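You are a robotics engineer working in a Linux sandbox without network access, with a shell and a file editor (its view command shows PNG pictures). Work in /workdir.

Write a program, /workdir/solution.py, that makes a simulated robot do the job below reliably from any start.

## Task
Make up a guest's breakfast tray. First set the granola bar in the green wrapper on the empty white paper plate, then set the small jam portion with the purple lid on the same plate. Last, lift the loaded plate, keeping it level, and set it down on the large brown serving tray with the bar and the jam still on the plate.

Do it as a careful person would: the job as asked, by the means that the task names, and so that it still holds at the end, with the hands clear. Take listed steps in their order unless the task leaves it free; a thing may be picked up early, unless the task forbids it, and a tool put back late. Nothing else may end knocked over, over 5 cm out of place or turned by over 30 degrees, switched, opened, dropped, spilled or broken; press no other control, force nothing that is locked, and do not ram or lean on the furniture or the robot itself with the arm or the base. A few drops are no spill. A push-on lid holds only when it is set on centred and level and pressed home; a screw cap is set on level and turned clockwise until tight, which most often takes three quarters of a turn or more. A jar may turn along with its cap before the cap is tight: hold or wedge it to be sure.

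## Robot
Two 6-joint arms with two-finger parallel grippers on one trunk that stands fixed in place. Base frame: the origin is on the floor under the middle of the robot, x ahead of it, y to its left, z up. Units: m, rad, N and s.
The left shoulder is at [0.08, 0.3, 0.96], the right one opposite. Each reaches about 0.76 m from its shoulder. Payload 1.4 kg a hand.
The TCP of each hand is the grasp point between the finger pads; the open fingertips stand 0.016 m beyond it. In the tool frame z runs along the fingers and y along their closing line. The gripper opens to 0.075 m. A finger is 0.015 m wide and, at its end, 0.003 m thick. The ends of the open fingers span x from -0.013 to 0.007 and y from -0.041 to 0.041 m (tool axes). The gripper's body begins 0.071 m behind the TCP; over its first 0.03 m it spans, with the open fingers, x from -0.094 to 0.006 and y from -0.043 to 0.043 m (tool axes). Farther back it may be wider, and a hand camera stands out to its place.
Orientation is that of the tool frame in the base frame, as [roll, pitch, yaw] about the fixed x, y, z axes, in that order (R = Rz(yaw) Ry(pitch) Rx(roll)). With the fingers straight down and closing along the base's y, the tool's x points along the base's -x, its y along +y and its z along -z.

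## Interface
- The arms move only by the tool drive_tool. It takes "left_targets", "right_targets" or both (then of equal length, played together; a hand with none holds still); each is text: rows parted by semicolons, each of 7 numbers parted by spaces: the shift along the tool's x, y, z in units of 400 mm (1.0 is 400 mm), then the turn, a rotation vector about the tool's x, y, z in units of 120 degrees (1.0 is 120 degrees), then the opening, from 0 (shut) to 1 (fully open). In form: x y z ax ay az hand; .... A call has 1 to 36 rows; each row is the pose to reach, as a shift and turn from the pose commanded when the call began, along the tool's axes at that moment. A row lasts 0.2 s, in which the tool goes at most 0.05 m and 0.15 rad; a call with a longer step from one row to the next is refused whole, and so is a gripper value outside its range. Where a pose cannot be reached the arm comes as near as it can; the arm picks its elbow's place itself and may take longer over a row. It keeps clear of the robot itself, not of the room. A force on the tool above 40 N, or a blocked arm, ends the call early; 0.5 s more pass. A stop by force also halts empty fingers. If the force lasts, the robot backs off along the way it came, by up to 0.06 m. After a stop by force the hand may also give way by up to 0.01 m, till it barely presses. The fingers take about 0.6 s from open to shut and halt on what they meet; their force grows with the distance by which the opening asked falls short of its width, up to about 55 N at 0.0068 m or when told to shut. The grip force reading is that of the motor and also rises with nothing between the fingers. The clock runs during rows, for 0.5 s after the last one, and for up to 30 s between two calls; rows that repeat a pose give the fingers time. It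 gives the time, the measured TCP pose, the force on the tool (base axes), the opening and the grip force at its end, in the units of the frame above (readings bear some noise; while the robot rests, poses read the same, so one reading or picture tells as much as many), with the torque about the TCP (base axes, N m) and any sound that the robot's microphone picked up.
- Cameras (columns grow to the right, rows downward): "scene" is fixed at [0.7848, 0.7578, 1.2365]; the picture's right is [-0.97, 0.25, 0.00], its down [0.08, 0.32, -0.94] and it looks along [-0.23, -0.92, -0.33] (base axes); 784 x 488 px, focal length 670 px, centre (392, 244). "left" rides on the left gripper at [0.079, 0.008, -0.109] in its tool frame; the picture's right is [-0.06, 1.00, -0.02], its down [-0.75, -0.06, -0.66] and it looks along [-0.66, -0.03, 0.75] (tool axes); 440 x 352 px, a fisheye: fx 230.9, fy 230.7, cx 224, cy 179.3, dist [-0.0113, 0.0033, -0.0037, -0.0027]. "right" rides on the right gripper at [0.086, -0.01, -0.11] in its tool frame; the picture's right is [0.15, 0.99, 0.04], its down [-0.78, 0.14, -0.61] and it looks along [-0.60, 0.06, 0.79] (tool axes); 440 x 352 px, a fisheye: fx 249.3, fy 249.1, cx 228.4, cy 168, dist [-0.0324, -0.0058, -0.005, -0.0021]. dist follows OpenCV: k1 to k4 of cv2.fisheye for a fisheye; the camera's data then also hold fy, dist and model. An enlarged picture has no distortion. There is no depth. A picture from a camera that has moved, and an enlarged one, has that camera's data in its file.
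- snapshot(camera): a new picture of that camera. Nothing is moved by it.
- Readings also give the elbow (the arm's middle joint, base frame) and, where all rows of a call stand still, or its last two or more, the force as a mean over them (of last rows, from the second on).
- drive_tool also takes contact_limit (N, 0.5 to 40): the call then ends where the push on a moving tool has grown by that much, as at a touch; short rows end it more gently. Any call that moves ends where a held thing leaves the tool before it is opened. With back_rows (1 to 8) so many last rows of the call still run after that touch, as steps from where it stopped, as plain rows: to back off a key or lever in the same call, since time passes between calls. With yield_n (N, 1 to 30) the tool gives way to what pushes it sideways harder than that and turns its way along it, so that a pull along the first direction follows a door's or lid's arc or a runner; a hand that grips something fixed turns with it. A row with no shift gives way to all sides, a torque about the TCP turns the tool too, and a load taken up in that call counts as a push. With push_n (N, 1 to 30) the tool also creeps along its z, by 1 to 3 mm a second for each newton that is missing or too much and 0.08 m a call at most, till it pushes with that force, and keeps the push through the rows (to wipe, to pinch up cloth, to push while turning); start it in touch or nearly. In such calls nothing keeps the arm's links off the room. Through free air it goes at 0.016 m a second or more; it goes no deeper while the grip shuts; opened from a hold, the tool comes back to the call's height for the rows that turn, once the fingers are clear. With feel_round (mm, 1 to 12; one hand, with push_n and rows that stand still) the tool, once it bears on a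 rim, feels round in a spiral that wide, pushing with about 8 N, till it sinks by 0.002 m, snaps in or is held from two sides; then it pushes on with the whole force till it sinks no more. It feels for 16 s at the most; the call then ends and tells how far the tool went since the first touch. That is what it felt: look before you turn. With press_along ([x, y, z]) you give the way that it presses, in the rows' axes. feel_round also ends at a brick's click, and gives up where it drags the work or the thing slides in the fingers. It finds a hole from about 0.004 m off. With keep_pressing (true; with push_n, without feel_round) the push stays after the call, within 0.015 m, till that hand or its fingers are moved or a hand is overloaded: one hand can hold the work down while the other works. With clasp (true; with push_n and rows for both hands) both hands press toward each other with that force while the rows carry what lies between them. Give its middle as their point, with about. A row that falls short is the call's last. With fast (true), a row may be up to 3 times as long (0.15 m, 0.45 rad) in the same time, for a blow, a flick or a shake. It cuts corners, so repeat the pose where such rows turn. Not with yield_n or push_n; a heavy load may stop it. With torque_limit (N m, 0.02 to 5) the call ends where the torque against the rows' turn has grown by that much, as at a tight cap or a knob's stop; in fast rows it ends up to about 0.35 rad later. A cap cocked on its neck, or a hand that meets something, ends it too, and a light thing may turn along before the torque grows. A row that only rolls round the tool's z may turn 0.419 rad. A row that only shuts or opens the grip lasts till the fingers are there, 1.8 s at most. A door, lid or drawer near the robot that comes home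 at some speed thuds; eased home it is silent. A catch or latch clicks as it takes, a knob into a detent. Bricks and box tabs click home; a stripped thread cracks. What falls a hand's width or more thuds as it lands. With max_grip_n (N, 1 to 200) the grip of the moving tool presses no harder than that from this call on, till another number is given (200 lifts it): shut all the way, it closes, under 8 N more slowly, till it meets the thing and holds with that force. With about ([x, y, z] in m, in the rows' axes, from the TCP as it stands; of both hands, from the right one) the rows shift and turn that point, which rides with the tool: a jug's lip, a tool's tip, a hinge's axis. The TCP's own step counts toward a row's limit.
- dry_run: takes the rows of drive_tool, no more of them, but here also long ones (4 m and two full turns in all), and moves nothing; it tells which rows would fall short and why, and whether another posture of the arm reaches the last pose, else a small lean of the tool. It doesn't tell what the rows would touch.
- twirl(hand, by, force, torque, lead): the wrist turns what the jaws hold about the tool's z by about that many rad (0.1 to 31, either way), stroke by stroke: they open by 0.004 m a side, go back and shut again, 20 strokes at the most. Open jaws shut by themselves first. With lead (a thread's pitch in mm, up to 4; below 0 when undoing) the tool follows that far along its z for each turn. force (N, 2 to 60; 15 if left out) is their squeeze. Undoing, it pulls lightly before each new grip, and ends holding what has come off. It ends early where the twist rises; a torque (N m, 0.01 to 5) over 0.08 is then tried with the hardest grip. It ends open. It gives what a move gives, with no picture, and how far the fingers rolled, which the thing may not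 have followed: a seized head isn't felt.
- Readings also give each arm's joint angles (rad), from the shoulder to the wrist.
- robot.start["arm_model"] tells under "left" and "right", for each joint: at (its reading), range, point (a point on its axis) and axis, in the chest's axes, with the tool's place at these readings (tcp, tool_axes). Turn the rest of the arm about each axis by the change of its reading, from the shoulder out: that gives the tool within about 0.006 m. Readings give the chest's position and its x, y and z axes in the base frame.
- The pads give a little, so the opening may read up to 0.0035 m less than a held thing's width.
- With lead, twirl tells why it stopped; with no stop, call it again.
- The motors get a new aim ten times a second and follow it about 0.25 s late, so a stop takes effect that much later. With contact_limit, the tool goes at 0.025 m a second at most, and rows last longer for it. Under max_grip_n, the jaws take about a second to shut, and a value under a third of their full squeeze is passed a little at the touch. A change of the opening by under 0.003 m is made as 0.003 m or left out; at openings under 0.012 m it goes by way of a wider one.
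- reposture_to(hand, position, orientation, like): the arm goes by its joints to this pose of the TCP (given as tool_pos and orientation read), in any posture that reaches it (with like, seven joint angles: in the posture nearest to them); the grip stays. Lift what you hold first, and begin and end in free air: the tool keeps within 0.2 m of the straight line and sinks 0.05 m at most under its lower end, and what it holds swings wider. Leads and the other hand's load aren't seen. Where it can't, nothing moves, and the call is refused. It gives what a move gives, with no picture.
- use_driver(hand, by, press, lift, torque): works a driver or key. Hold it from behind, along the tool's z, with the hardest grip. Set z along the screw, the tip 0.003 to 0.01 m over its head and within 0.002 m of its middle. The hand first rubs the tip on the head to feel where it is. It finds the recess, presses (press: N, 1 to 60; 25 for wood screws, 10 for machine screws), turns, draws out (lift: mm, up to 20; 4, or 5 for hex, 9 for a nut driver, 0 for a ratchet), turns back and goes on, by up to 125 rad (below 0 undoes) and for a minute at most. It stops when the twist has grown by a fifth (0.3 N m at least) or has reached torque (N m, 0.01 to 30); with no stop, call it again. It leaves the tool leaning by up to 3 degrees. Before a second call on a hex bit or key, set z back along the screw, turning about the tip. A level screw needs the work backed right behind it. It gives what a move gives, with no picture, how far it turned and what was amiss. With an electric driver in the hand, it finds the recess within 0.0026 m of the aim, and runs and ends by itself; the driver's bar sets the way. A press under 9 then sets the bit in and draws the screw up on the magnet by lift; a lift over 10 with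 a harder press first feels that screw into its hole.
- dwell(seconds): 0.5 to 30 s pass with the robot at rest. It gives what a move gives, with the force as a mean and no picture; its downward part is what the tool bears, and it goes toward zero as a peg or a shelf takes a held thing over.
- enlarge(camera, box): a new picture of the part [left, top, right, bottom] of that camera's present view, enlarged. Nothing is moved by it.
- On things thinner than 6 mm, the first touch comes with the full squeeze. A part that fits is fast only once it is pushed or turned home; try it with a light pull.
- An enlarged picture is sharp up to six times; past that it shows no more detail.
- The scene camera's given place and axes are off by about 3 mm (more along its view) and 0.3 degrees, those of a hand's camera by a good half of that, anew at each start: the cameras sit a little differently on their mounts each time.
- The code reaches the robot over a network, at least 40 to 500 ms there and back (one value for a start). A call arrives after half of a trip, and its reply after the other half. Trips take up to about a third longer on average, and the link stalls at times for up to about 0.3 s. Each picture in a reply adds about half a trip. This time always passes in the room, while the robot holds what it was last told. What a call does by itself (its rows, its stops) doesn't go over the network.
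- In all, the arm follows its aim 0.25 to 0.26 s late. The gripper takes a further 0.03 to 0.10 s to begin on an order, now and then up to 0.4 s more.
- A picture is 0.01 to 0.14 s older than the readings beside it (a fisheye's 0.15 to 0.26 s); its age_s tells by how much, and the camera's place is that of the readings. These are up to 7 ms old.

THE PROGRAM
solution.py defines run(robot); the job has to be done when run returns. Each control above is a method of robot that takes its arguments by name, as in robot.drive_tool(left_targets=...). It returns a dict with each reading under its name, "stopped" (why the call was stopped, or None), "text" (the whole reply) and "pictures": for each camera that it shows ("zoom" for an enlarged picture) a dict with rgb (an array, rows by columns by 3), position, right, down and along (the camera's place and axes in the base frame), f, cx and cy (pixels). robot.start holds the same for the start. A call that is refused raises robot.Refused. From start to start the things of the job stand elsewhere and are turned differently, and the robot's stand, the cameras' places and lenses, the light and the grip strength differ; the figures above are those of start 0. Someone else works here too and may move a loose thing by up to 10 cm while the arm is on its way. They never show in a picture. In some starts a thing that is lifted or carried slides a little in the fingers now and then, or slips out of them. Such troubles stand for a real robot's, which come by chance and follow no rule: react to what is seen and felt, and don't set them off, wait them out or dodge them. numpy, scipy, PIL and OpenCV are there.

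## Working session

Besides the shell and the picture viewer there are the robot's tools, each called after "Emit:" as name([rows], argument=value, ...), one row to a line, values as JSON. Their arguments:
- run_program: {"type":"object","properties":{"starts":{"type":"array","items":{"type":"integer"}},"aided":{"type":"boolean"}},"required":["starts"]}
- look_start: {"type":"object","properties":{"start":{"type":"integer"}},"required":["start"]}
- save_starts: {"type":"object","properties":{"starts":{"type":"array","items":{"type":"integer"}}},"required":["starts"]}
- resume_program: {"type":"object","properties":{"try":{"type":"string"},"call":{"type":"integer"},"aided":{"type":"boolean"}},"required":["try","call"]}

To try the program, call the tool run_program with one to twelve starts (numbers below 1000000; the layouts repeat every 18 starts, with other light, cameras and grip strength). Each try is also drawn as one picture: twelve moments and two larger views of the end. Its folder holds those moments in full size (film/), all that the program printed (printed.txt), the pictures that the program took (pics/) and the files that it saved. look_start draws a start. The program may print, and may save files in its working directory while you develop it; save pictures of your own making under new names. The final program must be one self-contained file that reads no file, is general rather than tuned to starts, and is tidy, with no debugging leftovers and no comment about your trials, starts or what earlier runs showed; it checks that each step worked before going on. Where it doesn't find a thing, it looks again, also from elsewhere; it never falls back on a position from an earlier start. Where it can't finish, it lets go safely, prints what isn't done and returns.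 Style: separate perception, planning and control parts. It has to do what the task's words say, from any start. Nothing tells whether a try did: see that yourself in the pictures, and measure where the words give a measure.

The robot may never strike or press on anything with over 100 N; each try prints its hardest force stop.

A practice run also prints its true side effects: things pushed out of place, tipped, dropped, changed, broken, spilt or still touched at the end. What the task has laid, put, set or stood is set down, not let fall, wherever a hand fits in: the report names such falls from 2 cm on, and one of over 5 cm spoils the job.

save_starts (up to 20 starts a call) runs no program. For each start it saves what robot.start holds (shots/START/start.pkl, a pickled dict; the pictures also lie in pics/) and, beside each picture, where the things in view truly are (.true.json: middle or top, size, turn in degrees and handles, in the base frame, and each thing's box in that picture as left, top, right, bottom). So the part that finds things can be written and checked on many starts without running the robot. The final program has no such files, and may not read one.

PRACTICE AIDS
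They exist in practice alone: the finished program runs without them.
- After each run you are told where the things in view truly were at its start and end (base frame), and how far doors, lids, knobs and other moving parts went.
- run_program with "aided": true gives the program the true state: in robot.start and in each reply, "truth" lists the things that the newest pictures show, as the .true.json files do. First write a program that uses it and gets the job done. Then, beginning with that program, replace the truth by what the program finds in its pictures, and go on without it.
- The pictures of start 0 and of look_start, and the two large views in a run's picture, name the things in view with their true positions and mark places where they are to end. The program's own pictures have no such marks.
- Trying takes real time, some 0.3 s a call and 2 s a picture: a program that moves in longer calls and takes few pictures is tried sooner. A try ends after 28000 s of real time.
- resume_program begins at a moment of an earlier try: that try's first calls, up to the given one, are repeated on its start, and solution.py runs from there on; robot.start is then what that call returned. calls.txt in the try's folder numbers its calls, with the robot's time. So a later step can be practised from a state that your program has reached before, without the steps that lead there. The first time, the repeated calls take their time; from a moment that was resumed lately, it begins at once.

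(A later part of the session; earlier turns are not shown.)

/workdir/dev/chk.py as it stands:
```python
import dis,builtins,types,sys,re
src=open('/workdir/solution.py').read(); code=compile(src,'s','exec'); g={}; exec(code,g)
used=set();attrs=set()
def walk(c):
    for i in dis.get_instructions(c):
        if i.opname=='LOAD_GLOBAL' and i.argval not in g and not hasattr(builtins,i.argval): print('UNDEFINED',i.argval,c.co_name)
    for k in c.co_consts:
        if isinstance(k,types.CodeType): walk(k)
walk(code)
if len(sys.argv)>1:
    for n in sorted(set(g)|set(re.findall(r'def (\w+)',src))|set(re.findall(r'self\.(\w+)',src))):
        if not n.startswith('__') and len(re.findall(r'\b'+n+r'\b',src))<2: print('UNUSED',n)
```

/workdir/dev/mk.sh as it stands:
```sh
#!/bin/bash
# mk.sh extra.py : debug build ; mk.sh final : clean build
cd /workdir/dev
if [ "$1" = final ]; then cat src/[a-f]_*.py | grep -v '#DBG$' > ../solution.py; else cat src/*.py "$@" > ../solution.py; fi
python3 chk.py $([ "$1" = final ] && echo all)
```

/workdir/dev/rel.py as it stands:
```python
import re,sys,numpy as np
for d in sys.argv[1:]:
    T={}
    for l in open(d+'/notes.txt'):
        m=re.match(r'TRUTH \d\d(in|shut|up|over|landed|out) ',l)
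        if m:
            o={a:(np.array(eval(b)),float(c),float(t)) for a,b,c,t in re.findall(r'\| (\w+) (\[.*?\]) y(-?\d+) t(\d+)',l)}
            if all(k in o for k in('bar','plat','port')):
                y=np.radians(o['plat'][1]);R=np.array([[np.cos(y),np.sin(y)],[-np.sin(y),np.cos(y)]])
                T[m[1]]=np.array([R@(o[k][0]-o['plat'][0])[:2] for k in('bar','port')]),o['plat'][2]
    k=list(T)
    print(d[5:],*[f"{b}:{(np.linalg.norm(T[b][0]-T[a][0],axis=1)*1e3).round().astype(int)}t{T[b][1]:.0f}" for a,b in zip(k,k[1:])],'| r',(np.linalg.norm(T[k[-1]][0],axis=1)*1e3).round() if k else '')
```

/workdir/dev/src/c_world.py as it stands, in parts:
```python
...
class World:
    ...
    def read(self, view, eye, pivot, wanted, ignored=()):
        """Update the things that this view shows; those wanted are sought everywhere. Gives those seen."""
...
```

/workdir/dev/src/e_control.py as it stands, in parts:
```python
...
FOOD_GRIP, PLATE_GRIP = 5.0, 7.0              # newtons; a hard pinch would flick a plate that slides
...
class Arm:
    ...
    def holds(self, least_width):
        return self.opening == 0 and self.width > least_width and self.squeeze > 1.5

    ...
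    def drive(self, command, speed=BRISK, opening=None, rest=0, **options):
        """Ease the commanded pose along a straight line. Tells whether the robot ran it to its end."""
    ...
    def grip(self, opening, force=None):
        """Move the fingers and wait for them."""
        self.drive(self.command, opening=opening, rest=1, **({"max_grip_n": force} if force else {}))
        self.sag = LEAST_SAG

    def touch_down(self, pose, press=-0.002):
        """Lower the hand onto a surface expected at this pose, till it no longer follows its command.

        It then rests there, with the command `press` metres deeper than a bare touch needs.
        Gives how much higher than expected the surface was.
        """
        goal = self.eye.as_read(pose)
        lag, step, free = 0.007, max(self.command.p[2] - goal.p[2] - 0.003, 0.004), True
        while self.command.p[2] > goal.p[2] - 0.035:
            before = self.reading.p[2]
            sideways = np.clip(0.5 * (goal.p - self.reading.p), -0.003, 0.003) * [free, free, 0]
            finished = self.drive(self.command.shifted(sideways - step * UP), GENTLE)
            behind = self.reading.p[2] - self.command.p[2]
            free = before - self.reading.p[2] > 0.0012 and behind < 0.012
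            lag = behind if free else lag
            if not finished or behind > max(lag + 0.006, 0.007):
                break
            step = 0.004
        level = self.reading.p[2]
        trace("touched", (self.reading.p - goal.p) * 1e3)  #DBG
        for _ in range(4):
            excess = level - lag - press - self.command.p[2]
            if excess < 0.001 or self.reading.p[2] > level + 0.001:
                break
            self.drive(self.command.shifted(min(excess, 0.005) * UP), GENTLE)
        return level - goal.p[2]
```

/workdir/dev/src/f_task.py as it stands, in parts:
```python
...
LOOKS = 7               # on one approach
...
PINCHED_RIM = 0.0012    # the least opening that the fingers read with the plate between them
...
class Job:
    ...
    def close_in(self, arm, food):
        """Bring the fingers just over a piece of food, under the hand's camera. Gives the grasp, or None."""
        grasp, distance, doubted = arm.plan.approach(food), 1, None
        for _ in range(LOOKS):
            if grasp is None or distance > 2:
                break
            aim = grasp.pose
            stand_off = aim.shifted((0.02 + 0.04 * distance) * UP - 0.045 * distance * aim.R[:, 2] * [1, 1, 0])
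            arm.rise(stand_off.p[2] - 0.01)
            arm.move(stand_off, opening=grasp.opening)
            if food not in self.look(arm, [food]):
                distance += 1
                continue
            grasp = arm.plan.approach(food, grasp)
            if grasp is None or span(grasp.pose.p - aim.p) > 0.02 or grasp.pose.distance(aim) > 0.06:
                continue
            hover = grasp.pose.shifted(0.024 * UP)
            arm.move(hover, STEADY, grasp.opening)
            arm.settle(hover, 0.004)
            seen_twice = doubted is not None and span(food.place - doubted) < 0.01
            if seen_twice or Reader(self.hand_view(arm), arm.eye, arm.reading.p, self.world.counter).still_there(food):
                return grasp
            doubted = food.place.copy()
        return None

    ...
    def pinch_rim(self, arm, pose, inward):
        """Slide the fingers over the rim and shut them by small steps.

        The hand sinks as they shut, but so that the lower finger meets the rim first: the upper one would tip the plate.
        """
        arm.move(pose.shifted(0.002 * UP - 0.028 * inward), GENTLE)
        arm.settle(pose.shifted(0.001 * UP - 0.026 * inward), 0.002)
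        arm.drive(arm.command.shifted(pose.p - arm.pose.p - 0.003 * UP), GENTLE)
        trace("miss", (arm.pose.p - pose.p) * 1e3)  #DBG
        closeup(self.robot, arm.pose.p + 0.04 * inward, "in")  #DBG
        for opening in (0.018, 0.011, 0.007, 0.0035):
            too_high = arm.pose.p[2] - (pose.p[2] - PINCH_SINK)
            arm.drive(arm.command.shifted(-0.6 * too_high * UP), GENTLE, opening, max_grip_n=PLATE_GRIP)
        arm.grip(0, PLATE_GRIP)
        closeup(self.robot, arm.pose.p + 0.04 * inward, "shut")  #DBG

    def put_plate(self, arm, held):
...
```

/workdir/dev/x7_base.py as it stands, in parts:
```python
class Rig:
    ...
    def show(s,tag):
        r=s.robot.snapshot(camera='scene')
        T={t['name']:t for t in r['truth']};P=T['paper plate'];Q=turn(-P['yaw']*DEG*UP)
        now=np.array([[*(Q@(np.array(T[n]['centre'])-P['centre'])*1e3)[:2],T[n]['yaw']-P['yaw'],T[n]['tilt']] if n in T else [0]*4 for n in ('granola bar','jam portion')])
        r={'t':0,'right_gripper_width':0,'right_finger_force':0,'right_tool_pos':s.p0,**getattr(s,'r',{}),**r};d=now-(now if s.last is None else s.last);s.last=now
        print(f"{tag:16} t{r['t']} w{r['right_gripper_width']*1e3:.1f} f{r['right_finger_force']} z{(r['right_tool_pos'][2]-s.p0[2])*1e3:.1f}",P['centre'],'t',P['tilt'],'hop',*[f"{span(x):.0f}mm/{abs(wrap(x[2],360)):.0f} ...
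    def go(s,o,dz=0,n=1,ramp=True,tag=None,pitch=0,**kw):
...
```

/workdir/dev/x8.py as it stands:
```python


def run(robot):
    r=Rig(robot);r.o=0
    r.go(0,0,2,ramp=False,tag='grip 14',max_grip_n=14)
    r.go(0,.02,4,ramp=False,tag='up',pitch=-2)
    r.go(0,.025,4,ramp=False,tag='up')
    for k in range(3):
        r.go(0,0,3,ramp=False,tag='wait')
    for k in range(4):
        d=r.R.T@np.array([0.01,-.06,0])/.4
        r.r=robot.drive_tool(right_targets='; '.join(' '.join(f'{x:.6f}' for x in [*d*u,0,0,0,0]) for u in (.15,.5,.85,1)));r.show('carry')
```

Emit:
resume_program(try="044_start128", call=105, aided=true)

```text
start 128: the program ran to its end; ended at 171 s after 21 calls; force stops 0; side effects: bench plate is still touched; picture: runs/046_start128/film.png
truly, at the start (base frame, m): granola bar middle [0.642, 0.194, 0.868], turned 125.0 degrees; paper plate middle [0.635, -0.051, 0.869], turned 11.0 degrees; jam portion middle [0.672, 0.099, 0.867], turned -32.0 degrees; serving tray middle [0.739, -0.441, 0.869], turned -92.0 degrees
truly, at the end (base frame, m): granola bar middle [0.636, -0.273, 0.913], turned 122.0 degrees; paper plate middle [0.673, -0.301, 0.905], turned 9.0 degrees; jam portion middle [0.692, -0.258, 0.906], turned -77.0 degrees; serving tray middle [0.739, -0.441, 0.869], turned -92.0 degrees; upper cutlery drawer middle [0.707, -0.584, 0.65], slid to 0.0 (shut 0.0, open 0.42)
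truly, parts that move: crockery cupboard door turns from 0 (shut) to 100 (open) degrees: 0 at the start, 0 to 0 on the way, 0 at the end; upper cutlery drawer slides from 0 (shut) to 420 (open) mm: 0 at the start, 0 to 0 on the way, 0 at the end
begin            t0 w0.0 f0 z0.0 [0.633, -0.052, 0.871] t 2 hop 0mm/0d 0mm/0d [5. 2.]
grip 14          t155.7 w3.0 f10.9 z0.0 [0.633, -0.052, 0.871] t 2 hop 0mm/0d 0mm/0d [5. 2.]
up               t157.3 w3.0 f11.6 z5.9 [0.632, -0.053, 0.877] t 3 hop 1mm/1d 1mm/1d [5. 3.]
up               t159.4 w3.0 f9.4 z25.8 [0.631, -0.064, 0.895] t 6 hop 7mm/3d 17mm/14d [5. 6.]
wait             t161.3 w3.0 f10.9 z25.9 [0.632, -0.064, 0.895] t 5 hop 1mm/0d 1mm/0d [5. 5.]
wait             t162.7 w3.0 f10.7 z25.9 [0.632, -0.065, 0.895] t 5 hop 1mm/0d 1mm/0d [5. 5.]
wait             t164.1 w3.0 f10.7 z25.9 [0.632, -0.065, 0.895] t 5 hop 0mm/0d 0mm/0d [5. 5.]
carry            t165.6 w3.0 f10.8 z30.6 [0.645, -0.12, 0.9] t 5 hop 2mm/0d 1mm/0d [5. 5.]
carry            t167.2 w3.0 f10.6 z30.1 [0.654, -0.181, 0.899] t 5 hop 0mm/0d 0mm/0d [5. 5.]
carry            t168.8 w3.0 f10.7 z29.6 [0.666, -0.241, 0.899] t 5 hop 0mm/0d 1mm/0d [5. 5.]
carry            t170.3 w3.0 f11.0 z33.9 [0.673, -0.3, 0.905] t 4 hop 0mm/0d 1mm/0d [5. 4.]
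```

Emit:
resume_program(try="044_start130", call=97, aided=true)

```text
start 130: the program ran to its end; ended at 177 s after 21 calls; force stops 0; side effects: bench plate is still touched; picture: runs/047_start130/film.png
truly, at the start (base frame, m): granola bar middle [0.668, 0.303, 0.878], turned -13.0 degrees; paper plate middle [0.589, 0.036, 0.878], turned -13.0 degrees; jam portion middle [0.661, 0.185, 0.877], turned -47.0 degrees; serving tray middle [0.734, -0.331, 0.879], turned 79.0 degrees; upper cutlery drawer middle [0.713, -0.497, 0.66], slid to 0.0 (shut 0.0, open 0.42); crockery cupboard door middle [0.558, 0.23, 0.486], turned to 0.0 degrees (shut 0.0, open 100.0); plastic cup middle [0.834, 0.386, 0.913], turned 88.0 degrees
truly, at the end (base frame, m): granola bar middle [0.619, -0.224, 0.919], turned -23.0 degrees; paper plate middle [0.629, -0.204, 0.912], turned -10.0 degrees; jam portion middle [0.621, -0.161, 0.912], turned -74.0 degrees; serving tray middle [0.734, -0.331, 0.879], turned 79.0 degrees; plastic cup middle [0.834, 0.386, 0.913], turned 88.0 degrees; upper cutlery drawer middle [0.713, -0.497, 0.66], slid to 0.0 (shut 0.0, open 0.42)
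truly, parts that move: upper cutlery drawer slides from 0 (shut) to 420 (open) mm: 0 at the start, 0 to 0 on the way, 0 at the end; crockery cupboard door turns from 0 (shut) to 100 (open) degrees: 0 at the start, 0 to 0 on the way, 0 at the end
begin            t0 w0.0 f0 z0.0 [0.592, 0.036, 0.879] t 1 hop 0mm/0d 0mm/0d [1. 1.]
grip 14          t157.9 w3.0 f13.4 z0.0 [0.592, 0.036, 0.879] t 1 hop 0mm/1d 0mm/0d [1. 1.]
up               t159.9 w3.0 f13.3 z4.8 [0.591, 0.036, 0.883] t 1 hop 1mm/1d 1mm/0d [1. 1.]
up               t162.0 w3.0 f13.2 z26.4 [0.589, 0.034, 0.904] t 2 hop 1mm/0d 1mm/0d [2. 2.]
wait             t163.7 w3.0 f13.6 z27.0 [0.589, 0.034, 0.904] t 2 hop 0mm/0d 0mm/0d [2. 2.]
wait             t165.5 w3.0 f12.9 z27.0 [0.589, 0.034, 0.904] t 2 hop 0mm/0d 0mm/0d [2. 2.]
wait             t167.4 w3.0 f13.3 z27.0 [0.589, 0.034, 0.904] t 2 hop 0mm/0d 0mm/0d [2. 2.]
carry            t169.3 w3.0 f13.3 z31.5 [0.598, -0.024, 0.909] t 2 hop 0mm/1d 1mm/1d [2. 2.]
carry            t171.4 w3.0 f13.2 z32.1 [0.608, -0.082, 0.91] t 2 hop 1mm/0d 0mm/0d [2. 2.]
carry            t173.4 w2.7 f12.6 z31.4 [0.616, -0.142, 0.911] t 2 hop 1mm/0d 1mm/1d [2. 2.]
carry            t176.0 w2.2 f14.6 z32.0 [0.629, -0.204, 0.912] t 5 hop 0mm/0d 1mm/1d [5. 5.]
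```

```bash
cd /workdir/dev && sed -i "s/tag='grip 14',max_grip_n=14/tag='grip 11',max_grip_n=11/" x8.py && ./mk.sh x7_base.py x8.py && python3 -c "import sys; sys.path.insert(0,'..'); import solution"; python3 rel.py ../runs/04[14]_* | cut -c1-150
```

```text
ns/041_start116 shut:[1 2]t1 up:[0 1]t1 over:[1 1]t3 landed:[1 1]t3 out:[1 0]t0 | r [26. 36.]
ns/041_start117 shut:[0 6]t2 up:[0 1]t1 over:[1 1]t1 landed:[1 1]t1 out:[0 0]t0 | r [24. 44.]
ns/041_start118 shut:[1 1]t1 up:[1 1]t1 over:[1 0]t1 landed:[0 0]t2 out:[0 0]t0 | r [29. 30.]
ns/041_start119 shut:[6 6]t2 up:[0 1]t3 over:[0 1]t0 landed:[0 1]t3 out:[0 0]t0 | r [24. 36.]
ns/041_start120 shut:[1 1]t1 up:[1 2]t3 over:[0 1]t2 landed:[1 1]t1 out:[0 0]t0 | r [13. 30.]
ns/041_start121 shut:[1 0]t0 up:[0 0]t1 over:[1 1]t1 landed:[0 1]t2 out:[0 1]t0 | r [26. 37.]
ns/041_start122 shut:[6 2]t2 up:[1 0]t2 over:[1 1]t1 landed:[1 1]t3 out:[0 0]t0 | r [23. 36.]
ns/041_start123 shut:[16  2]t1 up:[1 1]t2 over:[1 0]t2 landed:[1 1]t2 out:[1 1]t0 | r [53. 15.]
ns/041_start124 shut:[13  9]t2 up:[1 1]t3 over:[2 1]t2 landed:[1 1]t3 out:[1 1]t0 | r [13. 42.]
ns/041_start125 shut:[3 1]t1 up:[1 1]t2 over:[1 1]t1 landed:[1 1]t3 out:[1 0]t0 | r [29. 29.]
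ns/041_start38 shut:[10  3]t2 up:[1 1]t3 over:[1 1]t3 landed:[1 1]t3 out:[0 0]t0 | r [23. 33.]
ns/041_start40 shut:[10  2]t3 up:[0 0]t4 over:[0 0]t1 landed:[0 0]t5 out:[1 1]t0 | r [15. 33.]
ns/044_start120 shut:[1 1]t0 up:[0 0]t1 over:[1 1]t2 landed:[1 1]t1 out:[0 0]t0 | r [28. 31.]
ns/044_start126 shut:[ 1 12]t3 up:[0 0]t2 over:[1 1]t2 landed:[0 0]t4 out:[1 1]t0 | r [27. 31.]
ns/044_start127 shut:[1 1]t0 up:[1 1]t0 over:[1 1]t1 landed:[1 1]t2 out:[0 1]t0 | r [25. 36.]
ns/044_start128 shut:[2 1]t2 up:[6 8]t10 over:[1 1]t10 landed:[2 1]t2 out:[0 0]t0 | r [48. 47.]
ns/044_start129 shut:[1 2]t1 up:[1 1]t2 over:[1 2]t5 landed:[1 2]t5 out:[0 1]t0 | r [28. 30.]
ns/044_start130 shut:[0 1]t1 up:[1 0]t2 over:[1 0]t6 landed:[1 1]t5 out:[0 0]t0 | r [24. 43.]
ns/044_start131 shut:[2 1]t1 up:[1 1]t2 over:[1 1]t4 landed:[1 1]t3 out:[0 0]t0 | r [24. 32.]
ns/044_start132 shut:[1 7]t2 up:[0 0]t3 over:[2 1]t3 landed:[1 1]t2 out:[1 1]t0 | r [33. 21.]
ns/044_start133 shut:[1 1]t1 up:[1 1]t1 over:[1 2]t3 landed:[0 1]t1 out:[1 1]t0 | r [27. 43.]
ns/044_start40 shut:[5 2]t1 up:[1 0]t3 over:[1 1]t3 landed:[1 1]t4 out:[0 1]t0 | r [22. 29.]
ns/044_start41 shut:[5 2]t1 up:[1 1]t3 over:[1 1]t2 landed:[1 0]t3 out:[0 1]t0 | r [21. 33.]
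ns/044_start43 shut:[0 4]t2 up:[0 1]t2 over:[1 1]t2 landed:[0 1]t3 out:[1 1]t0 | r [26. 43.]
```

Emit:
resume_program(try="044_start128", call=105, aided=true)

```text
start 128: the program ran to its end; ended at 170 s after 21 calls; force stops 0; side effects: top jam tipped; bench plate is still touched; picture: runs/048_start128/film.png
truly, at the start (base frame, m): granola bar middle [0.642, 0.194, 0.868], turned 125.0 degrees; paper plate middle [0.635, -0.051, 0.869], turned 11.0 degrees; jam portion middle [0.672, 0.099, 0.867], turned -32.0 degrees; serving tray middle [0.739, -0.441, 0.869], turned -92.0 degrees
truly, at the end (base frame, m): granola bar middle [0.629, -0.268, 0.915], turned 123.0 degrees; paper plate middle [0.673, -0.299, 0.906], turned 10.0 degrees; jam portion middle [0.671, -0.236, 0.908], turned -104.0 degrees; serving tray middle [0.739, -0.441, 0.869], turned -92.0 degrees; upper cutlery drawer middle [0.707, -0.584, 0.65], slid to 0.0 (shut 0.0, open 0.42)
truly, parts that move: upper cutlery drawer slides from 0 (shut) to 420 (open) mm: 0 at the start, 0 to 0 on the way, 0 at the end
begin            t0 w0.0 f0 z0.0 [0.633, -0.052, 0.871] t 2 hop 0mm/0d 0mm/0d [5. 2.]
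grip 11          t155.7 w3.0 f8.9 z-0.1 [0.633, -0.052, 0.871] t 2 hop 0mm/0d 0mm/0d [5. 2.]
up               t157.3 w3.0 f9.6 z6.5 [0.632, -0.053, 0.877] t 3 hop 1mm/1d 1mm/1d [5. 3.]
up               t159.4 w2.2 f56.2 z28.4 [0.632, -0.062, 0.899] t 5 hop 2mm/3d 14mm/42d [  4. 176.]
wait             t160.8 w3.0 f13.6 z28.6 [0.632, -0.062, 0.899] t 5 hop 0mm/0d 0mm/0d [  4. 176.]
wait             t162.2 w3.0 f13.5 z28.6 [0.632, -0.062, 0.899] t 5 hop 0mm/0d 1mm/0d [  4. 177.]
wait             t163.6 w3.0 f13.5 z28.6 [0.632, -0.062, 0.899] t 5 hop 0mm/0d 0mm/0d [  4. 177.]
carry            t165.1 w3.0 f13.6 z30.9 [0.644, -0.118, 0.901] t 5 hop 1mm/0d 1mm/0d [  5. 177.]
carry            t166.7 w3.0 f13.4 z30.0 [0.654, -0.179, 0.899] t 5 hop 1mm/0d 1mm/0d [  5. 177.]
carry            t168.3 w3.0 f13.5 z30.4 [0.664, -0.24, 0.899] t 4 hop 1mm/0d 1mm/0d [  5. 177.]
carry            t169.8 w3.0 f13.8 z35.3 [0.673, -0.299, 0.906] t 4 hop 0mm/0d 1mm/0d [  4. 176.]
```

```bash
cd /workdir/dev && cp x8.py x9.py && cat > x8.py <<'EOF'


def run(robot):
    r=Rig(robot);r.o=0
    for f in (7.9,7.9,9,10,7.5,7.5,7.5):
        r.go(0,0,2,ramp=False,tag=f'grip {f}',max_grip_n=f)
EOF
./mk.sh x7_base.py x8.py && python3 -c "import sys; sys.path.insert(0,'..'); import solution"
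```

```text
(no output)
```

Emit:
resume_program(try="044_start128", call=109, aided=true)

```text
start 128: the program ran to its end; ended at 167 s after 15 calls; force stops 0; side effects: bench plate is still touched; picture: runs/049_start128/film.png
truly, at the start (base frame, m): granola bar middle [0.642, 0.194, 0.868], turned 125.0 degrees; paper plate middle [0.635, -0.051, 0.869], turned 11.0 degrees; jam portion middle [0.672, 0.099, 0.867], turned -32.0 degrees; serving tray middle [0.739, -0.441, 0.869], turned -92.0 degrees
truly, at the end (base frame, m): granola bar middle [0.588, -0.035, 0.91], turned 127.0 degrees; paper plate middle [0.628, -0.063, 0.901], turned 12.0 degrees; jam portion middle [0.637, -0.016, 0.901], turned -64.0 degrees; serving tray middle [0.739, -0.441, 0.869], turned -92.0 degrees
begin            t0 w0.0 f0 z0.0 [0.627, -0.065, 0.888] t 10 hop 0mm/0d 0mm/0d [13. 10.]
grip 7.9         t159.9 w3.7 f2.6 z0.0 [0.628, -0.062, 0.898] t 5 hop 2mm/1d 1mm/0d [7. 5.]
grip 7.9         t161.1 w3.3 f4.5 z-0.1 [0.628, -0.063, 0.9] t 5 hop 0mm/0d 1mm/1d [6. 5.]
grip 9           t162.2 w3.0 f9.3 z0.0 [0.628, -0.063, 0.901] t 5 hop 1mm/0d 1mm/1d [5. 5.]
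grip 10          t163.4 w3.0 f9.9 z0.0 [0.628, -0.063, 0.901] t 5 hop 0mm/0d 0mm/0d [5. 5.]
grip 7.5         t164.6 w3.0 f9.5 z0.0 [0.628, -0.063, 0.901] t 5 hop 0mm/0d 0mm/0d [5. 5.]
grip 7.5         t165.8 w3.0 f9.6 z0.0 [0.628, -0.063, 0.901] t 5 hop 0mm/0d 0mm/0d [5. 5.]
grip 7.5         t167.0 w3.0 f9.2 z0.0 [0.628, -0.063, 0.901] t 5 hop 0mm/0d 0mm/0d [5. 5.]
```

Emit:
resume_program(try="044_start130", call=106, aided=true)

```text
start 130: the program ran to its end; ended at 187 s after 15 calls; force stops 0; side effects: bench plate is still touched; picture: runs/050_start130/film.png
truly, at the start (base frame, m): granola bar middle [0.668, 0.303, 0.878], turned -13.0 degrees; paper plate middle [0.589, 0.036, 0.878], turned -13.0 degrees; jam portion middle [0.661, 0.185, 0.877], turned -47.0 degrees; serving tray middle [0.734, -0.331, 0.879], turned 79.0 degrees; upper cutlery drawer middle [0.713, -0.497, 0.66], slid to 0.0 (shut 0.0, open 0.42); crockery cupboard door middle [0.558, 0.23, 0.486], turned to 0.0 degrees (shut 0.0, open 100.0); plastic cup middle [0.834, 0.386, 0.913], turned 88.0 degrees
truly, at the end (base frame, m): granola bar middle [0.709, -0.333, 0.93], turned -46.0 degrees; paper plate middle [0.726, -0.318, 0.926], turned -32.0 degrees; jam portion middle [0.734, -0.275, 0.93], turned -95.0 degrees; serving tray middle [0.734, -0.331, 0.879], turned 79.0 degrees; upper cutlery drawer middle [0.713, -0.497, 0.66], slid to 0.0 (shut 0.0, open 0.42); plastic cup middle [0.834, 0.386, 0.913], turned 88.0 degrees
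truly, parts that move: upper cutlery drawer slides from 0 (shut) to 420 (open) mm: 0 at the start, 0 to 0 on the way, 0 at the end; crockery cupboard door turns from 0 (shut) to 100 (open) degrees: 0 at the start, 0 to 0 on the way, 0 at the end
begin            t0 w0.0 f0 z0.0 [0.726, -0.316, 0.924] t 1 hop 0mm/0d 0mm/0d [1. 1.]
grip 7.9         t177.3 w3.5 f5.5 z0.0 [0.726, -0.316, 0.924] t 1 hop 0mm/0d 0mm/0d [1. 1.]
grip 7.9         t178.9 w3.5 f5.6 z0.0 [0.726, -0.316, 0.924] t 1 hop 0mm/0d 0mm/0d [1. 1.]
grip 9           t180.5 w3.5 f5.4 z0.0 [0.726, -0.316, 0.924] t 1 hop 0mm/0d 0mm/0d [1. 1.]
grip 10          t182.1 w3.2 f9.2 z0.2 [0.726, -0.318, 0.926] t 1 hop 1mm/0d 1mm/0d [1. 1.]
grip 7.5         t183.7 w3.2 f8.9 z0.2 [0.726, -0.318, 0.926] t 1 hop 0mm/0d 0mm/0d [1. 1.]
grip 7.5         t185.3 w3.2 f8.2 z0.2 [0.726, -0.318, 0.926] t 1 hop 0mm/0d 0mm/0d [1. 1.]
grip 7.5         t186.9 w3.2 f8.9 z0.2 [0.726, -0.318, 0.926] t 1 hop 0mm/0d 0mm/0d [1. 1.]
```

```bash
cd /workdir/dev && cat > x8.py <<'EOF'


def run(robot):
    r=Rig(robot);r.o=0
    def firm():
        for f in (7.9,10,7): r.go(0,0,2,ramp=False,tag=f'  grip {f}',max_grip_n=f)
    firm()
    r.go(0,.02,4,ramp=False,tag='up',pitch=-2)
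    r.go(0,.025,4,ramp=False,tag='up')
    r.go(0,0,3,ramp=False,tag='wait')
    for k in range(4):
        if r.r['right_finger_force']<6: firm()
        d=r.R.T@np.array([0.01,-.06,0])/.4
        r.r=robot.drive_tool(right_targets='; '.join(' '.join(f'{x:.6f}' for x in [*d*u,0,0,0,0]) for u in (.15,.5,.85,1)));r.show('carry')
EOF
./mk.sh x7_base.py x8.py && python3 -c "import sys; sys.path.insert(0,'..'); import solution"
```

```text
(no output)
```

Emit:
resume_program(try="044_start128", call=105, aided=true)

```text
start 128: the program ran to its end; ended at 173 s after 27 calls; force stops 0; side effects: bench plate is still touched; picture: runs/051_start128/film.png
truly, at the start (base frame, m): granola bar middle [0.642, 0.194, 0.868], turned 125.0 degrees; paper plate middle [0.635, -0.051, 0.869], turned 11.0 degrees; jam portion middle [0.672, 0.099, 0.867], turned -32.0 degrees; serving tray middle [0.739, -0.441, 0.869], turned -92.0 degrees
truly, at the end (base frame, m): granola bar middle [0.632, -0.269, 0.917], turned 128.0 degrees; paper plate middle [0.674, -0.296, 0.908], turned 13.0 degrees; jam portion middle [0.679, -0.248, 0.909], turned -61.0 degrees; serving tray middle [0.739, -0.441, 0.869], turned -92.0 degrees; upper cutlery drawer middle [0.707, -0.584, 0.65], slid to 0.0 (shut 0.0, open 0.42)
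truly, parts that move: upper cutlery drawer slides from 0 (shut) to 420 (open) mm: 0 at the start, 0 to 0 on the way, 0 at the end
begin            t0 w0.0 f0 z0.0 [0.633, -0.052, 0.871] t 2 hop 0mm/0d 0mm/0d [5. 2.]
  grip 7.9       t155.7 w3.0 f8.9 z-0.1 [0.633, -0.052, 0.871] t 2 hop 0mm/0d 0mm/0d [5. 2.]
  grip 10        t156.8 w3.0 f9.6 z-0.1 [0.633, -0.052, 0.871] t 2 hop 0mm/0d 0mm/0d [5. 2.]
  grip 7         t158.0 w3.0 f9.5 z-0.1 [0.633, -0.052, 0.871] t 2 hop 0mm/0d 0mm/0d [5. 2.]
up               t159.6 w3.0 f9.1 z5.7 [0.633, -0.052, 0.876] t 3 hop 1mm/1d 1mm/1d [5. 3.]
up               t161.7 w5.6 f2.6 z28.0 [0.631, -0.06, 0.883] t 10 hop 3mm/0d 2mm/0d [13. 10.]
wait             t163.1 w5.6 f3.0 z28.0 [0.631, -0.06, 0.883] t 10 hop 0mm/0d 0mm/0d [14. 10.]
  grip 7.9       t164.5 w3.3 f4.9 z29.4 [0.632, -0.057, 0.898] t 6 hop 2mm/0d 0mm/0d [5. 6.]
  grip 10        t165.7 w3.0 f9.2 z29.0 [0.632, -0.058, 0.899] t 4 hop 1mm/1d 2mm/2d [5. 4.]
  grip 7         t166.8 w3.0 f9.4 z29.0 [0.632, -0.058, 0.899] t 4 hop 0mm/0d 0mm/0d [5. 4.]
carry            t168.4 w3.0 f8.9 z29.2 [0.641, -0.114, 0.899] t 4 hop 1mm/1d 1mm/0d [5. 4.]
carry            t170.0 w3.0 f9.5 z30.1 [0.653, -0.175, 0.899] t 4 hop 0mm/0d 0mm/0d [5. 4.]
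carry            t171.6 w3.0 f8.9 z29.0 [0.663, -0.236, 0.898] t 4 hop 1mm/0d 0mm/0d [5. 4.]
carry            t173.2 w3.0 f9.0 z36.5 [0.674, -0.296, 0.908] t 3 hop 0mm/1d 0mm/0d [4. 3.]
```

Emit:
resume_program(try="044_start130", call=97, aided=true)

```text
start 130: the program ran to its end; ended at 176 s after 21 calls; force stops 0; side effects: bench plate is still touched; picture: runs/052_start130/film.png
truly, at the start (base frame, m): granola bar middle [0.668, 0.303, 0.878], turned -13.0 degrees; paper plate middle [0.589, 0.036, 0.878], turned -13.0 degrees; jam portion middle [0.661, 0.185, 0.877], turned -47.0 degrees; serving tray middle [0.734, -0.331, 0.879], turned 79.0 degrees; upper cutlery drawer middle [0.713, -0.497, 0.66], slid to 0.0 (shut 0.0, open 0.42); crockery cupboard door middle [0.558, 0.23, 0.486], turned to 0.0 degrees (shut 0.0, open 100.0); plastic cup middle [0.834, 0.386, 0.913], turned 88.0 degrees
truly, at the end (base frame, m): granola bar middle [0.616, -0.222, 0.917], turned -27.0 degrees; paper plate middle [0.627, -0.201, 0.911], turned -13.0 degrees; jam portion middle [0.621, -0.159, 0.914], turned -76.0 degrees; serving tray middle [0.734, -0.331, 0.879], turned 79.0 degrees; plastic cup middle [0.834, 0.386, 0.913], turned 88.0 degrees; upper cutlery drawer middle [0.713, -0.497, 0.66], slid to 0.0 (shut 0.0, open 0.42)
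truly, parts that move: upper cutlery drawer slides from 0 (shut) to 420 (open) mm: 0 at the start, 0 to 0 on the way, 0 at the end; crockery cupboard door turns from 0 (shut) to 100 (open) degrees: 0 at the start, 0 to 0 on the way, 0 at the end
begin            t0 w0.0 f0 z0.0 [0.592, 0.036, 0.879] t 1 hop 0mm/0d 0mm/0d [1. 1.]
  grip 7.9       t157.9 w3.5 f4.9 z0.0 [0.592, 0.036, 0.879] t 1 hop 0mm/0d 0mm/0d [1. 1.]
  grip 10        t159.6 w3.2 f9.1 z0.0 [0.592, 0.036, 0.879] t 1 hop 0mm/0d 0mm/0d [1. 1.]
  grip 7         t161.2 w3.2 f9.0 z0.0 [0.592, 0.036, 0.879] t 1 hop 0mm/1d 0mm/0d [1. 1.]
up               t163.2 w3.2 f8.7 z4.6 [0.59, 0.035, 0.882] t 1 hop 1mm/1d 1mm/0d [1. 1.]
up               t165.2 w3.2 f9.5 z27.5 [0.589, 0.034, 0.904] t 2 hop 1mm/0d 1mm/0d [2. 2.]
wait             t167.0 w3.2 f9.2 z27.4 [0.589, 0.034, 0.904] t 2 hop 0mm/0d 0mm/0d [2. 2.]
carry            t168.9 w3.2 f9.0 z31.7 [0.598, -0.023, 0.91] t 2 hop 1mm/0d 0mm/0d [2. 2.]
carry            t171.0 w3.2 f9.5 z31.5 [0.607, -0.082, 0.91] t 2 hop 1mm/1d 0mm/1d [2. 2.]
carry            t172.9 w3.2 f8.8 z32.0 [0.615, -0.141, 0.911] t 2 hop 1mm/0d 1mm/0d [2. 2.]
carry            t174.9 w3.2 f9.1 z31.5 [0.627, -0.201, 0.911] t 2 hop 1mm/1d 1mm/1d [2. 2.]
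```

```bash
cd /workdir/dev && cp -r src src_v3 && cat ed.py && python3 - <<'EOF'
import re
def sub(f,a,b):
    s=open(f).read(); assert s.count(a)==1,(f,a,s.count(a)); open(f,'w').write(s.replace(a,b))
sub('src/e_control.py','''    def touch_down(self, pose, press=-0.002):''','''    def firm_up(self):
        """Tighten a slack pinch by steps. The light limit is then set again, as under it the fingers shut slowly."""
        if self.squeeze < PLATE_GRIP:
            for more in (0.9, 3, 0):
                self.drive(self.command, rest=1, max_grip_n=PLATE_GRIP + more)

    def touch_down(self, pose, press=-0.002):''')
sub('src/f_task.py','''        arm.grip(0, PLATE_GRIP)
''','''        arm.grip(0, PLATE_GRIP)
        arm.firm_up()
''')
sub('src/f_task.py','''        for _ in range(LOOKS):
            if not arm.holds(PINCHED_RIM):
''','''        for _ in range(LOOKS):
            arm.firm_up()
            if not arm.holds(PINCHED_RIM):
''')
EOF
./mk.sh && python3 -c "import sys; sys.path.insert(0,'..'); import solution" && echo ok
```

```text
def sub(path, old, new, count=1):
    path='/workdir/dev/src/'+path
    s=open(path).read(); assert old in s, (path, old); open(path,'w').write(s.replace(old,new,count))
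def between(path, a, b, new):
    path='/workdir/dev/src/'+path
    s=open(path).read(); i=s.index(a); j=s.index(b,i) if b else len(s); open(path,'w').write(s[:i]+new+s[j:])
ok
```

Emit:
run_program(starts=[128,134,135,136,137,138,139,140,141,142,143,149], aided=true)

```text
start 128: the program ran to its end; ended at 165 s after 116 calls; force stops 0; side effects: none; picture: runs/053_start128/film.png
truly, at the start (base frame, m): granola bar middle [0.642, 0.194, 0.868], turned 125.0 degrees; paper plate middle [0.635, -0.051, 0.869], turned 11.0 degrees; jam portion middle [0.672, 0.099, 0.867], turned -32.0 degrees; serving tray middle [0.739, -0.441, 0.869], turned -92.0 degrees
truly, at the end (base frame, m): granola bar middle [0.72, -0.43, 0.882], turned 85.0 degrees; paper plate middle [0.739, -0.441, 0.877], turned -44.0 degrees; jam portion middle [0.787, -0.423, 0.881], turned -113.0 degrees; serving tray middle [0.739, -0.441, 0.869], turned -92.0 degrees
truly, parts that move: crockery cupboard door turns from 0 (shut) to 100 (open) degrees: 0 at the start, 0 to 0 on the way, 0 at the end; upper cutlery drawer slides from 0 (shut) to 420 (open) mm: 0 at the start, 0 to 0 on the way, 0 at the end
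Done: the plate stands on the tray with the granola bar and the jam on it.

start 134: the program ran to its end; ended at 176 s after 126 calls; force stops 0; side effects: none; picture: runs/053_start134/film.png
truly, at the start (base frame, m): granola bar middle [0.515, 0.358, 0.875], turned -109.0 degrees; paper plate middle [0.578, 0.138, 0.876], turned -171.0 degrees; jam portion middle [0.585, 0.383, 0.875], turned -1.0 degrees; serving tray middle [0.727, -0.167, 0.876], turned -174.0 degrees; upper cutlery drawer middle [0.67, -0.387, 0.658], slid to 0.0837 (shut 0.0, open 0.42); plastic fork middle [0.709, -0.239, 0.627], turned -83.0 degrees; plastic fork middle [0.735, -0.237, 0.627], turned -83.0 degrees; plastic fork tray middle [0.735, -0.236, 0.633], turned -84.0 degrees; plastic fork middle [0.727, -0.399, 0.627], turned -83.0 degrees; plastic fork middle [0.693, -0.081, 0.627], turned -83.0 degrees
truly, at the end (base frame, m): granola bar middle [0.718, -0.188, 0.889], turned 136.0 degrees; paper plate middle [0.732, -0.17, 0.884], turned 173.0 degrees; jam portion middle [0.758, -0.146, 0.888], turned -151.0 degrees; serving tray middle [0.727, -0.167, 0.876], turned -174.0 degrees; plastic cup middle [0.794, 0.512, 0.911], turned 37.0 degrees
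truly, parts that move: upper cutlery drawer slides from 0 (shut) to 420 (open) mm: 83.7 at the start, 83.7 to 83.7 on the way, 83.7 at the end; crockery cupboard door turns from 0 (shut) to 100 (open) degrees: 0 at the start, 0 to 0 on the way, 0 at the end
Done: the plate stands on the tray with the granola bar and the jam on it.

start 135: the program ran to its end; ended at 171 s after 110 calls; force stops 0; side effects: none; picture: runs/053_start135/film.png
truly, at the start (base frame, m): granola bar middle [0.678, 0.293, 0.866], turned -61.0 degrees; paper plate middle [0.548, 0.037, 0.866], turned 9.0 degrees; jam portion middle [0.554, 0.334, 0.865], turned 75.0 degrees; serving tray middle [0.616, -0.345, 0.867], turned -66.0 degrees; upper cutlery drawer middle [0.644, -0.497, 0.648], slid to 0.0 (shut 0.0, open 0.42)
truly, at the end (base frame, m): granola bar middle [0.601, -0.361, 0.879], turned -72.0 degrees; paper plate middle [0.621, -0.344, 0.874], turned -31.0 degrees; jam portion middle [0.653, -0.34, 0.878], turned -20.0 degrees; serving tray middle [0.616, -0.345, 0.867], turned -66.0 degrees; plastic cup middle [0.775, 0.467, 0.902], turned 31.0 degrees
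truly, parts that move: upper cutlery drawer slides from 0 (shut) to 420 (open) mm: 0 at the start, 0 to 0 on the way, 0 at the end; crockery cupboard door turns from 0 (shut) to 100 (open) degrees: 0 at the start, 0 to 0 on the way, 0 at the end
Done: the plate stands on the tray with the granola bar and the jam on it.

start 136: the program ran to its end; ended at 151 s after 112 calls; force stops 0; side effects: none; picture: runs/053_start136/film.png
truly, at the start (base frame, m): granola bar middle [0.523, 0.32, 0.869], turned 95.0 degrees; paper plate middle [0.532, 0.009, 0.87], turned 1.0 degrees; jam portion middle [0.524, 0.189, 0.868], turned -114.0 degrees; serving tray middle [0.692, -0.327, 0.87], turned 78.0 degrees; upper cutlery drawer middle [0.671, -0.501, 0.652], slid to 0.0 (shut 0.0, open 0.42)
truly, at the end (base frame, m): granola bar middle [0.718, -0.338, 0.883], turned -92.0 degrees; paper plate middle [0.694, -0.331, 0.878], turned -69.0 degrees; jam portion middle [0.657, -0.323, 0.882], turned -157.0 degrees; serving tray middle [0.692, -0.327, 0.87], turned 78.0 degrees; plastic cup middle [0.762, 0.443, 0.906], turned 40.0 degrees
truly, parts that move: upper cutlery drawer slides from 0 (shut) to 420 (open) mm: 0 at the start, 0 to 0 on the way, 0 at the end; crockery cupboard door turns from 0 (shut) to 100 (open) degrees: 0 at the start, 0 to 0 on the way, 0 at the end
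Done: the plate stands on the tray with the granola bar and the jam on it.

start 137: the program ran to its end; ended at 193 s after 130 calls; force stops 0; side effects: none; picture: runs/053_start137/film.png
truly, at the start (base frame, m): granola bar middle [0.653, 0.269, 0.883], turned 35.0 degrees; paper plate middle [0.597, -0.031, 0.883], turned 172.0 degrees; jam portion middle [0.581, 0.127, 0.881], turned -84.0 degrees; serving tray middle [0.699, -0.378, 0.884], turned -79.0 degrees; upper cutlery drawer middle [0.698, -0.538, 0.665], slid to 0.0 (shut 0.0, open 0.42); crockery cupboard door middle [0.562, 0.192, 0.49], turned to 0.0 degrees (shut 0.0, open 100.0)
truly, at the end (base frame, m): granola bar middle [0.687, -0.387, 0.896], turned -55.0 degrees; paper plate middle [0.707, -0.387, 0.891], turned 129.0 degrees; jam portion middle [0.734, -0.368, 0.895], turned -165.0 degrees; serving tray middle [0.698, -0.378, 0.884], turned -79.0 degrees; plastic cup middle [0.892, 0.356, 0.92], turned 71.0 degrees
truly, parts that move: upper cutlery drawer slides from 0 (shut) to 420 (open) mm: 0 at the start, 0 to 0 on the way, 0 at the end; crockery cupboard door turns from 0 (shut) to 100 (open) degrees: 0 at the start, 0 to 0 on the way, 0 at the end
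Done: the plate stands on the tray with the granola bar and the jam on it.

start 138: the program ran to its end; ended at 186 s after 126 calls; force stops 0; side effects: none; picture: runs/053_start138/film.png
truly, at the start (base frame, m): granola bar middle [0.62, 0.213, 0.88], turned 31.0 degrees; paper plate middle [0.54, -0.074, 0.881], turned -19.0 degrees; jam portion middle [0.598, 0.079, 0.879], turned -147.0 degrees; serving tray middle [0.578, -0.497, 0.881], turned -92.0 degrees; upper cutlery drawer middle [0.601, -0.593, 0.662], slid to 0.0 (shut 0.0, open 0.42); crockery cupboard door middle [0.523, 0.146, 0.488], turned to 0.0 degrees (shut 0.0, open 100.0)
truly, at the end (base frame, m): granola bar middle [0.56, -0.502, 0.894], turned -102.0 degrees; paper plate middle [0.587, -0.508, 0.889], turned -83.0 degrees; jam portion middle [0.621, -0.51, 0.892], turned 156.0 degrees; serving tray middle [0.578, -0.497, 0.881], turned -92.0 degrees; plastic cup middle [0.859, 0.333, 0.915], turned 71.0 degrees; upper cutlery drawer middle [0.601, -0.593, 0.662], slid to 0.0 (shut 0.0, open 0.42)
truly, parts that move: upper cutlery drawer slides from 0 (shut) to 420 (open) mm: 0 at the start, 0 to 0 on the way, 0 at the end; crockery cupboard door turns from 0 (shut) to 100 (open) degrees: 0 at the start, 0 to 0 on the way, 0 at the end
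Done: the plate stands on the tray with the granola bar and the jam on it.

start 139: the program ran to its end; ended at 200 s after 113 calls; force stops 0; side effects: none; picture: runs/053_start139/film.png
truly, at the start (base frame, m): granola bar middle [0.68, 0.302, 0.882], turned 128.0 degrees; paper plate middle [0.584, 0.091, 0.882], turned 10.0 degrees; jam portion middle [0.558, 0.26, 0.881], turned -14.0 degrees; serving tray middle [0.701, -0.235, 0.883], turned 94.0 degrees; crockery cupboard door middle [0.445, 0.267, 0.49], turned to 16.9 degrees (shut 0.0, open 100.0); upper cutlery drawer middle [0.75, -0.424, 0.664], slid to 0.0 (shut 0.0, open 0.42)
truly, at the end (base frame, m): granola bar middle [0.723, -0.224, 0.895], turned 97.0 degrees; paper plate middle [0.698, -0.226, 0.89], turned -45.0 degrees; jam portion middle [0.661, -0.227, 0.894], turned -157.0 degrees; serving tray middle [0.701, -0.235, 0.883], turned 94.0 degrees; plastic cup middle [0.83, 0.461, 0.918], turned 56.0 degrees
truly, parts that move: crockery cupboard door turns from 0 (shut) to 100 (open) degrees: 16.9 at the start, 16.9 to 16.9 on the way, 16.9 at the end; upper cutlery drawer slides from 0 (shut) to 420 (open) mm: 0 at the start, 0 to 0 on the way, 0 at the end
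Done: the plate stands on the tray with the granola bar and the jam on it.

start 140: the program ran to its end; ended at 201 s after 132 calls; force stops 0; side effects: none; picture: runs/053_start140/film.png
truly, at the start (base frame, m): granola bar middle [0.6, 0.286, 0.876], turned -178.0 degrees; paper plate middle [0.583, -0.004, 0.876], turned -106.0 degrees; jam portion middle [0.568, 0.206, 0.874], turned -121.0 degrees; serving tray middle [0.725, -0.353, 0.877], turned -104.0 degrees; upper cutlery drawer middle [0.671, -0.489, 0.658], slid to 0.0 (shut 0.0, open 0.42); crockery cupboard door middle [0.545, 0.243, 0.483], turned to 0.0 degrees (shut 0.0, open 100.0)
truly, at the end (base frame, m): granola bar middle [0.704, -0.368, 0.889], turned 136.0 degrees; paper plate middle [0.723, -0.352, 0.884], turned -124.0 degrees; jam portion middle [0.737, -0.323, 0.888], turned -144.0 degrees; serving tray middle [0.725, -0.353, 0.877], turned -104.0 degrees; plastic cup middle [0.833, 0.486, 0.915], turned 37.0 degrees
truly, parts that move: upper cutlery drawer slides from 0 (shut) to 420 (open) mm: 0 at the start, 0 to 0 on the way, 0 at the end; crockery cupboard door turns from 0 (shut) to 100 (open) degrees: 0 at the start, 0 to 0 on the way, 0 at the end
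Done: the plate stands on the tray with the granola bar and the jam on it.

start 141: the program ran to its end; ended at 165 s after 122 calls; force stops 0; side effects: none; picture: runs/053_start141/film.png
truly, at the start (base frame, m): granola bar middle [0.624, 0.203, 0.878], turned -142.0 degrees; paper plate middle [0.621, 0.02, 0.878], turned 12.0 degrees; jam portion middle [0.724, 0.186, 0.876], turned 83.0 degrees; serving tray middle [0.729, -0.314, 0.879], turned -81.0 degrees; upper cutlery drawer middle [0.666, -0.495, 0.66], slid to 0.0498 (shut 0.0, open 0.42); plastic fork tray middle [0.755, -0.357, 0.636], turned -93.0 degrees
truly, at the end (base frame, m): granola bar middle [0.697, -0.338, 0.891], turned 104.0 degrees; paper plate middle [0.722, -0.331, 0.886], turned -39.0 degrees; jam portion middle [0.752, -0.329, 0.89], turned -8.0 degrees; serving tray middle [0.729, -0.314, 0.879], turned -81.0 degrees
truly, parts that move: upper cutlery drawer slides from 0 (shut) to 420 (open) mm: 49.8 at the start, 49.8 to 49.8 on the way, 49.8 at the end; crockery cupboard door turns from 0 (shut) to 100 (open) degrees: 0 at the start, 0 to 0 on the way, 0 at the end
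Done: the plate stands on the tray with the granola bar and the jam on it.

start 142: the program ran to its end; ended at 196 s after 151 calls; force stops 0; side effects: none; picture: runs/053_start142/film.png
truly, at the start (base frame, m): granola bar middle [0.591, 0.404, 0.881], turned 103.0 degrees; paper plate middle [0.598, 0.04, 0.881], turned -6.0 degrees; jam portion middle [0.688, 0.201, 0.88], turned 95.0 degrees; serving tray middle [0.738, -0.285, 0.882], turned 96.0 degrees
truly, at the end (base frame, m): granola bar middle [0.773, -0.269, 0.894], turned -73.0 degrees; paper plate middle [0.743, -0.281, 0.889], turned -56.0 degrees; jam portion middle [0.723, -0.296, 0.893], turned 38.0 degrees; serving tray middle [0.738, -0.285, 0.882], turned 96.0 degrees; plastic cup middle [0.817, 0.425, 0.92], turned 66.0 degrees
truly, parts that move: upper cutlery drawer slides from 0 (shut) to 420 (open) mm: 0 at the start, 0 to 0 on the way, 0 at the end
Done: the plate stands on the tray with the granola bar and the jam on it.

start 143: the program ran to its end; ended at 177 s after 120 calls; force stops 0; side effects: none; picture: runs/053_start143/film.png
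truly, at the start (base frame, m): granola bar middle [0.581, 0.39, 0.865], turned -42.0 degrees; paper plate middle [0.633, 0.096, 0.865], turned -1.0 degrees; jam portion middle [0.574, 0.288, 0.864], turned 25.0 degrees; serving tray middle [0.755, -0.33, 0.866], turned 178.0 degrees
truly, at the end (base frame, m): granola bar middle [0.742, -0.34, 0.878], turned -44.0 degrees; paper plate middle [0.76, -0.324, 0.873], turned -22.0 degrees; jam portion middle [0.775, -0.299, 0.877], turned 27.0 degrees; serving tray middle [0.755, -0.33, 0.866], turned 178.0 degrees
truly, parts that move: crockery cupboard door turns from 0 (shut) to 100 (open) degrees: 13.5 at the start, 13.5 to 13.5 on the way, 13.5 at the end; upper cutlery drawer slides from 0 (shut) to 420 (open) mm: 0 at the start, 0 to 0 on the way, 0 at the end
Done: the plate stands on the tray with the granola bar and the jam on it.

start 149: the program ran to its end; ended at 211 s after 150 calls; force stops 0; side effects: none; picture: runs/053_start149/film.png
truly, at the start (base frame, m): granola bar middle [0.661, 0.325, 0.866], turned 39.0 degrees; paper plate middle [0.596, -0.014, 0.866], turned -13.0 degrees; jam portion middle [0.75, 0.144, 0.865], turned 117.0 degrees; serving tray middle [0.635, -0.419, 0.867], turned 12.0 degrees
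truly, at the end (base frame, m): granola bar middle [0.606, -0.44, 0.879], turned -43.0 degrees; paper plate middle [0.622, -0.424, 0.874], turned -32.0 degrees; jam portion middle [0.646, -0.403, 0.879], turned 24.0 degrees; serving tray middle [0.635, -0.419, 0.867], turned 12.0 degrees; plastic cup middle [0.882, 0.336, 0.902], turned 52.0 degrees
truly, parts that move: crockery cupboard door turns from 0 (shut) to 100 (open) degrees: 16.6 at the start, 16.6 to 16.6 on the way, 16.6 at the end; upper cutlery drawer slides from 0 (shut) to 420 (open) mm: 0 at the start, 0 to 0 on the way, 0 at the end
Done: the plate stands on the tray with the granola bar and the jam on it.
```

```bash
cd /workdir/dev && python3 rel.py ../runs/053_* | cut -c1-150; cat ev.sh; ./ev.sh ../runs/053_* | cut -c1-260
```

```text
ns/053_start128 shut:[2 1]t1 up:[1 1]t3 over:[1 0]t3 landed:[0 1]t2 out:[0 1]t0 | r [22. 51.]
ns/053_start134 shut:[3 2]t1 up:[1 0]t1 over:[1 1]t3 landed:[1 2]t3 out:[1 1]t0 | r [23. 35.]
ns/053_start135 shut:[2 8]t2 up:[0 1]t1 over:[1 1]t1 landed:[0 0]t1 out:[0 0]t0 | r [26. 32.]
ns/053_start136 shut:[2 2]t1 up:[0 0]t1 over:[1 1]t2 landed:[0 1]t1 out:[1 0]t0 | r [25. 38.]
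ns/053_start137 shut:[11  4]t2 up:[0 1]t3 over:[1 1]t2 landed:[1 0]t4 out:[1 1]t0 | r [20. 33.]
ns/053_start138 shut:[0 4]t1 up:[0 1]t1 over:[1 1]t4 landed:[1 1]t3 out:[0 1]t0 | r [28. 34.]
ns/053_start139 shut:[2 2]t1 up:[0 1]t1 over:[1 1]t2 landed:[0 0]t2 out:[0 0]t0 | r [25. 37.]
ns/053_start140 shut:[2 1]t1 up:[1 0]t3 over:[1 1]t1 landed:[0 1]t3 out:[0 1]t0 | r [25. 32.]
ns/053_start141 shut:[1 6]t2 up:[1 1]t2 over:[1 1]t2 landed:[1 1]t2 out:[0 1]t0 | r [26. 30.]
ns/053_start142 shut:[7 8]t3 up:[1 1]t4 over:[2 2]t1 landed:[1 1]t3 out:[0 0]t0 | r [32. 25.]
ns/053_start143 shut:[3 3]t1 up:[1 1]t2 over:[1 1]t1 landed:[1 1]t3 out:[1 0]t0 | r [24. 29.]
ns/053_start149 shut:[6 1]t1 up:[1 1]t3 over:[1 0]t2 landed:[1 1]t4 out:[1 1]t0 | r [23. 32.]
#!/bin/bash
# compact events
for d in "$@"; do echo -n "${d##*/}: "; grep -E "^(==|aside|REPO)|stopped" $d/notes.txt | sed -E 's/granola | portion|paper //g; s/^== //; s/ left//; s/^aside.*/ASIDE/; s/^[lr] t ([0-9.]+).*stopped/STOP@\1/' | cut -c1-60 | tr '\n' ';'; echo; done
053_start128: bar;put bar;jam;put jam;plate right;put plate;
053_start134: bar;put bar;jam;put jam;plate right;put plate;
053_start135: bar;put bar;jam;put jam;plate right;put plate;
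053_start136: bar;put bar;jam;put jam;plate right;put plate;
053_start137: bar;STOP@35.6 in row 7 (left hand): the held thing the tool; the;bar;put bar;jam;put jam;plate right;put plate;
053_start138: bar;put bar;jam;put jam;plate right;put plate;
053_start139: bar;put bar;jam;put jam;plate right;put plate;
053_start140: bar;STOP@40 in row 7 (left hand): the held thing the tool; the c;bar;put bar;jam;put jam;plate right;put plate;
053_start141: bar;put bar;jam;put jam;plate right;put plate;
053_start142: bar;put bar;ASIDE;bar;put bar;jam;put jam;plate right;put plate;
053_start143: bar;put bar;jam;put jam;plate right;put plate;
053_start149: bar;STOP@31.6 in row 6 (left hand): the held thing the tool; the;bar;put bar;jam;ASIDE;jam;put jam;plate right;put plate;
```

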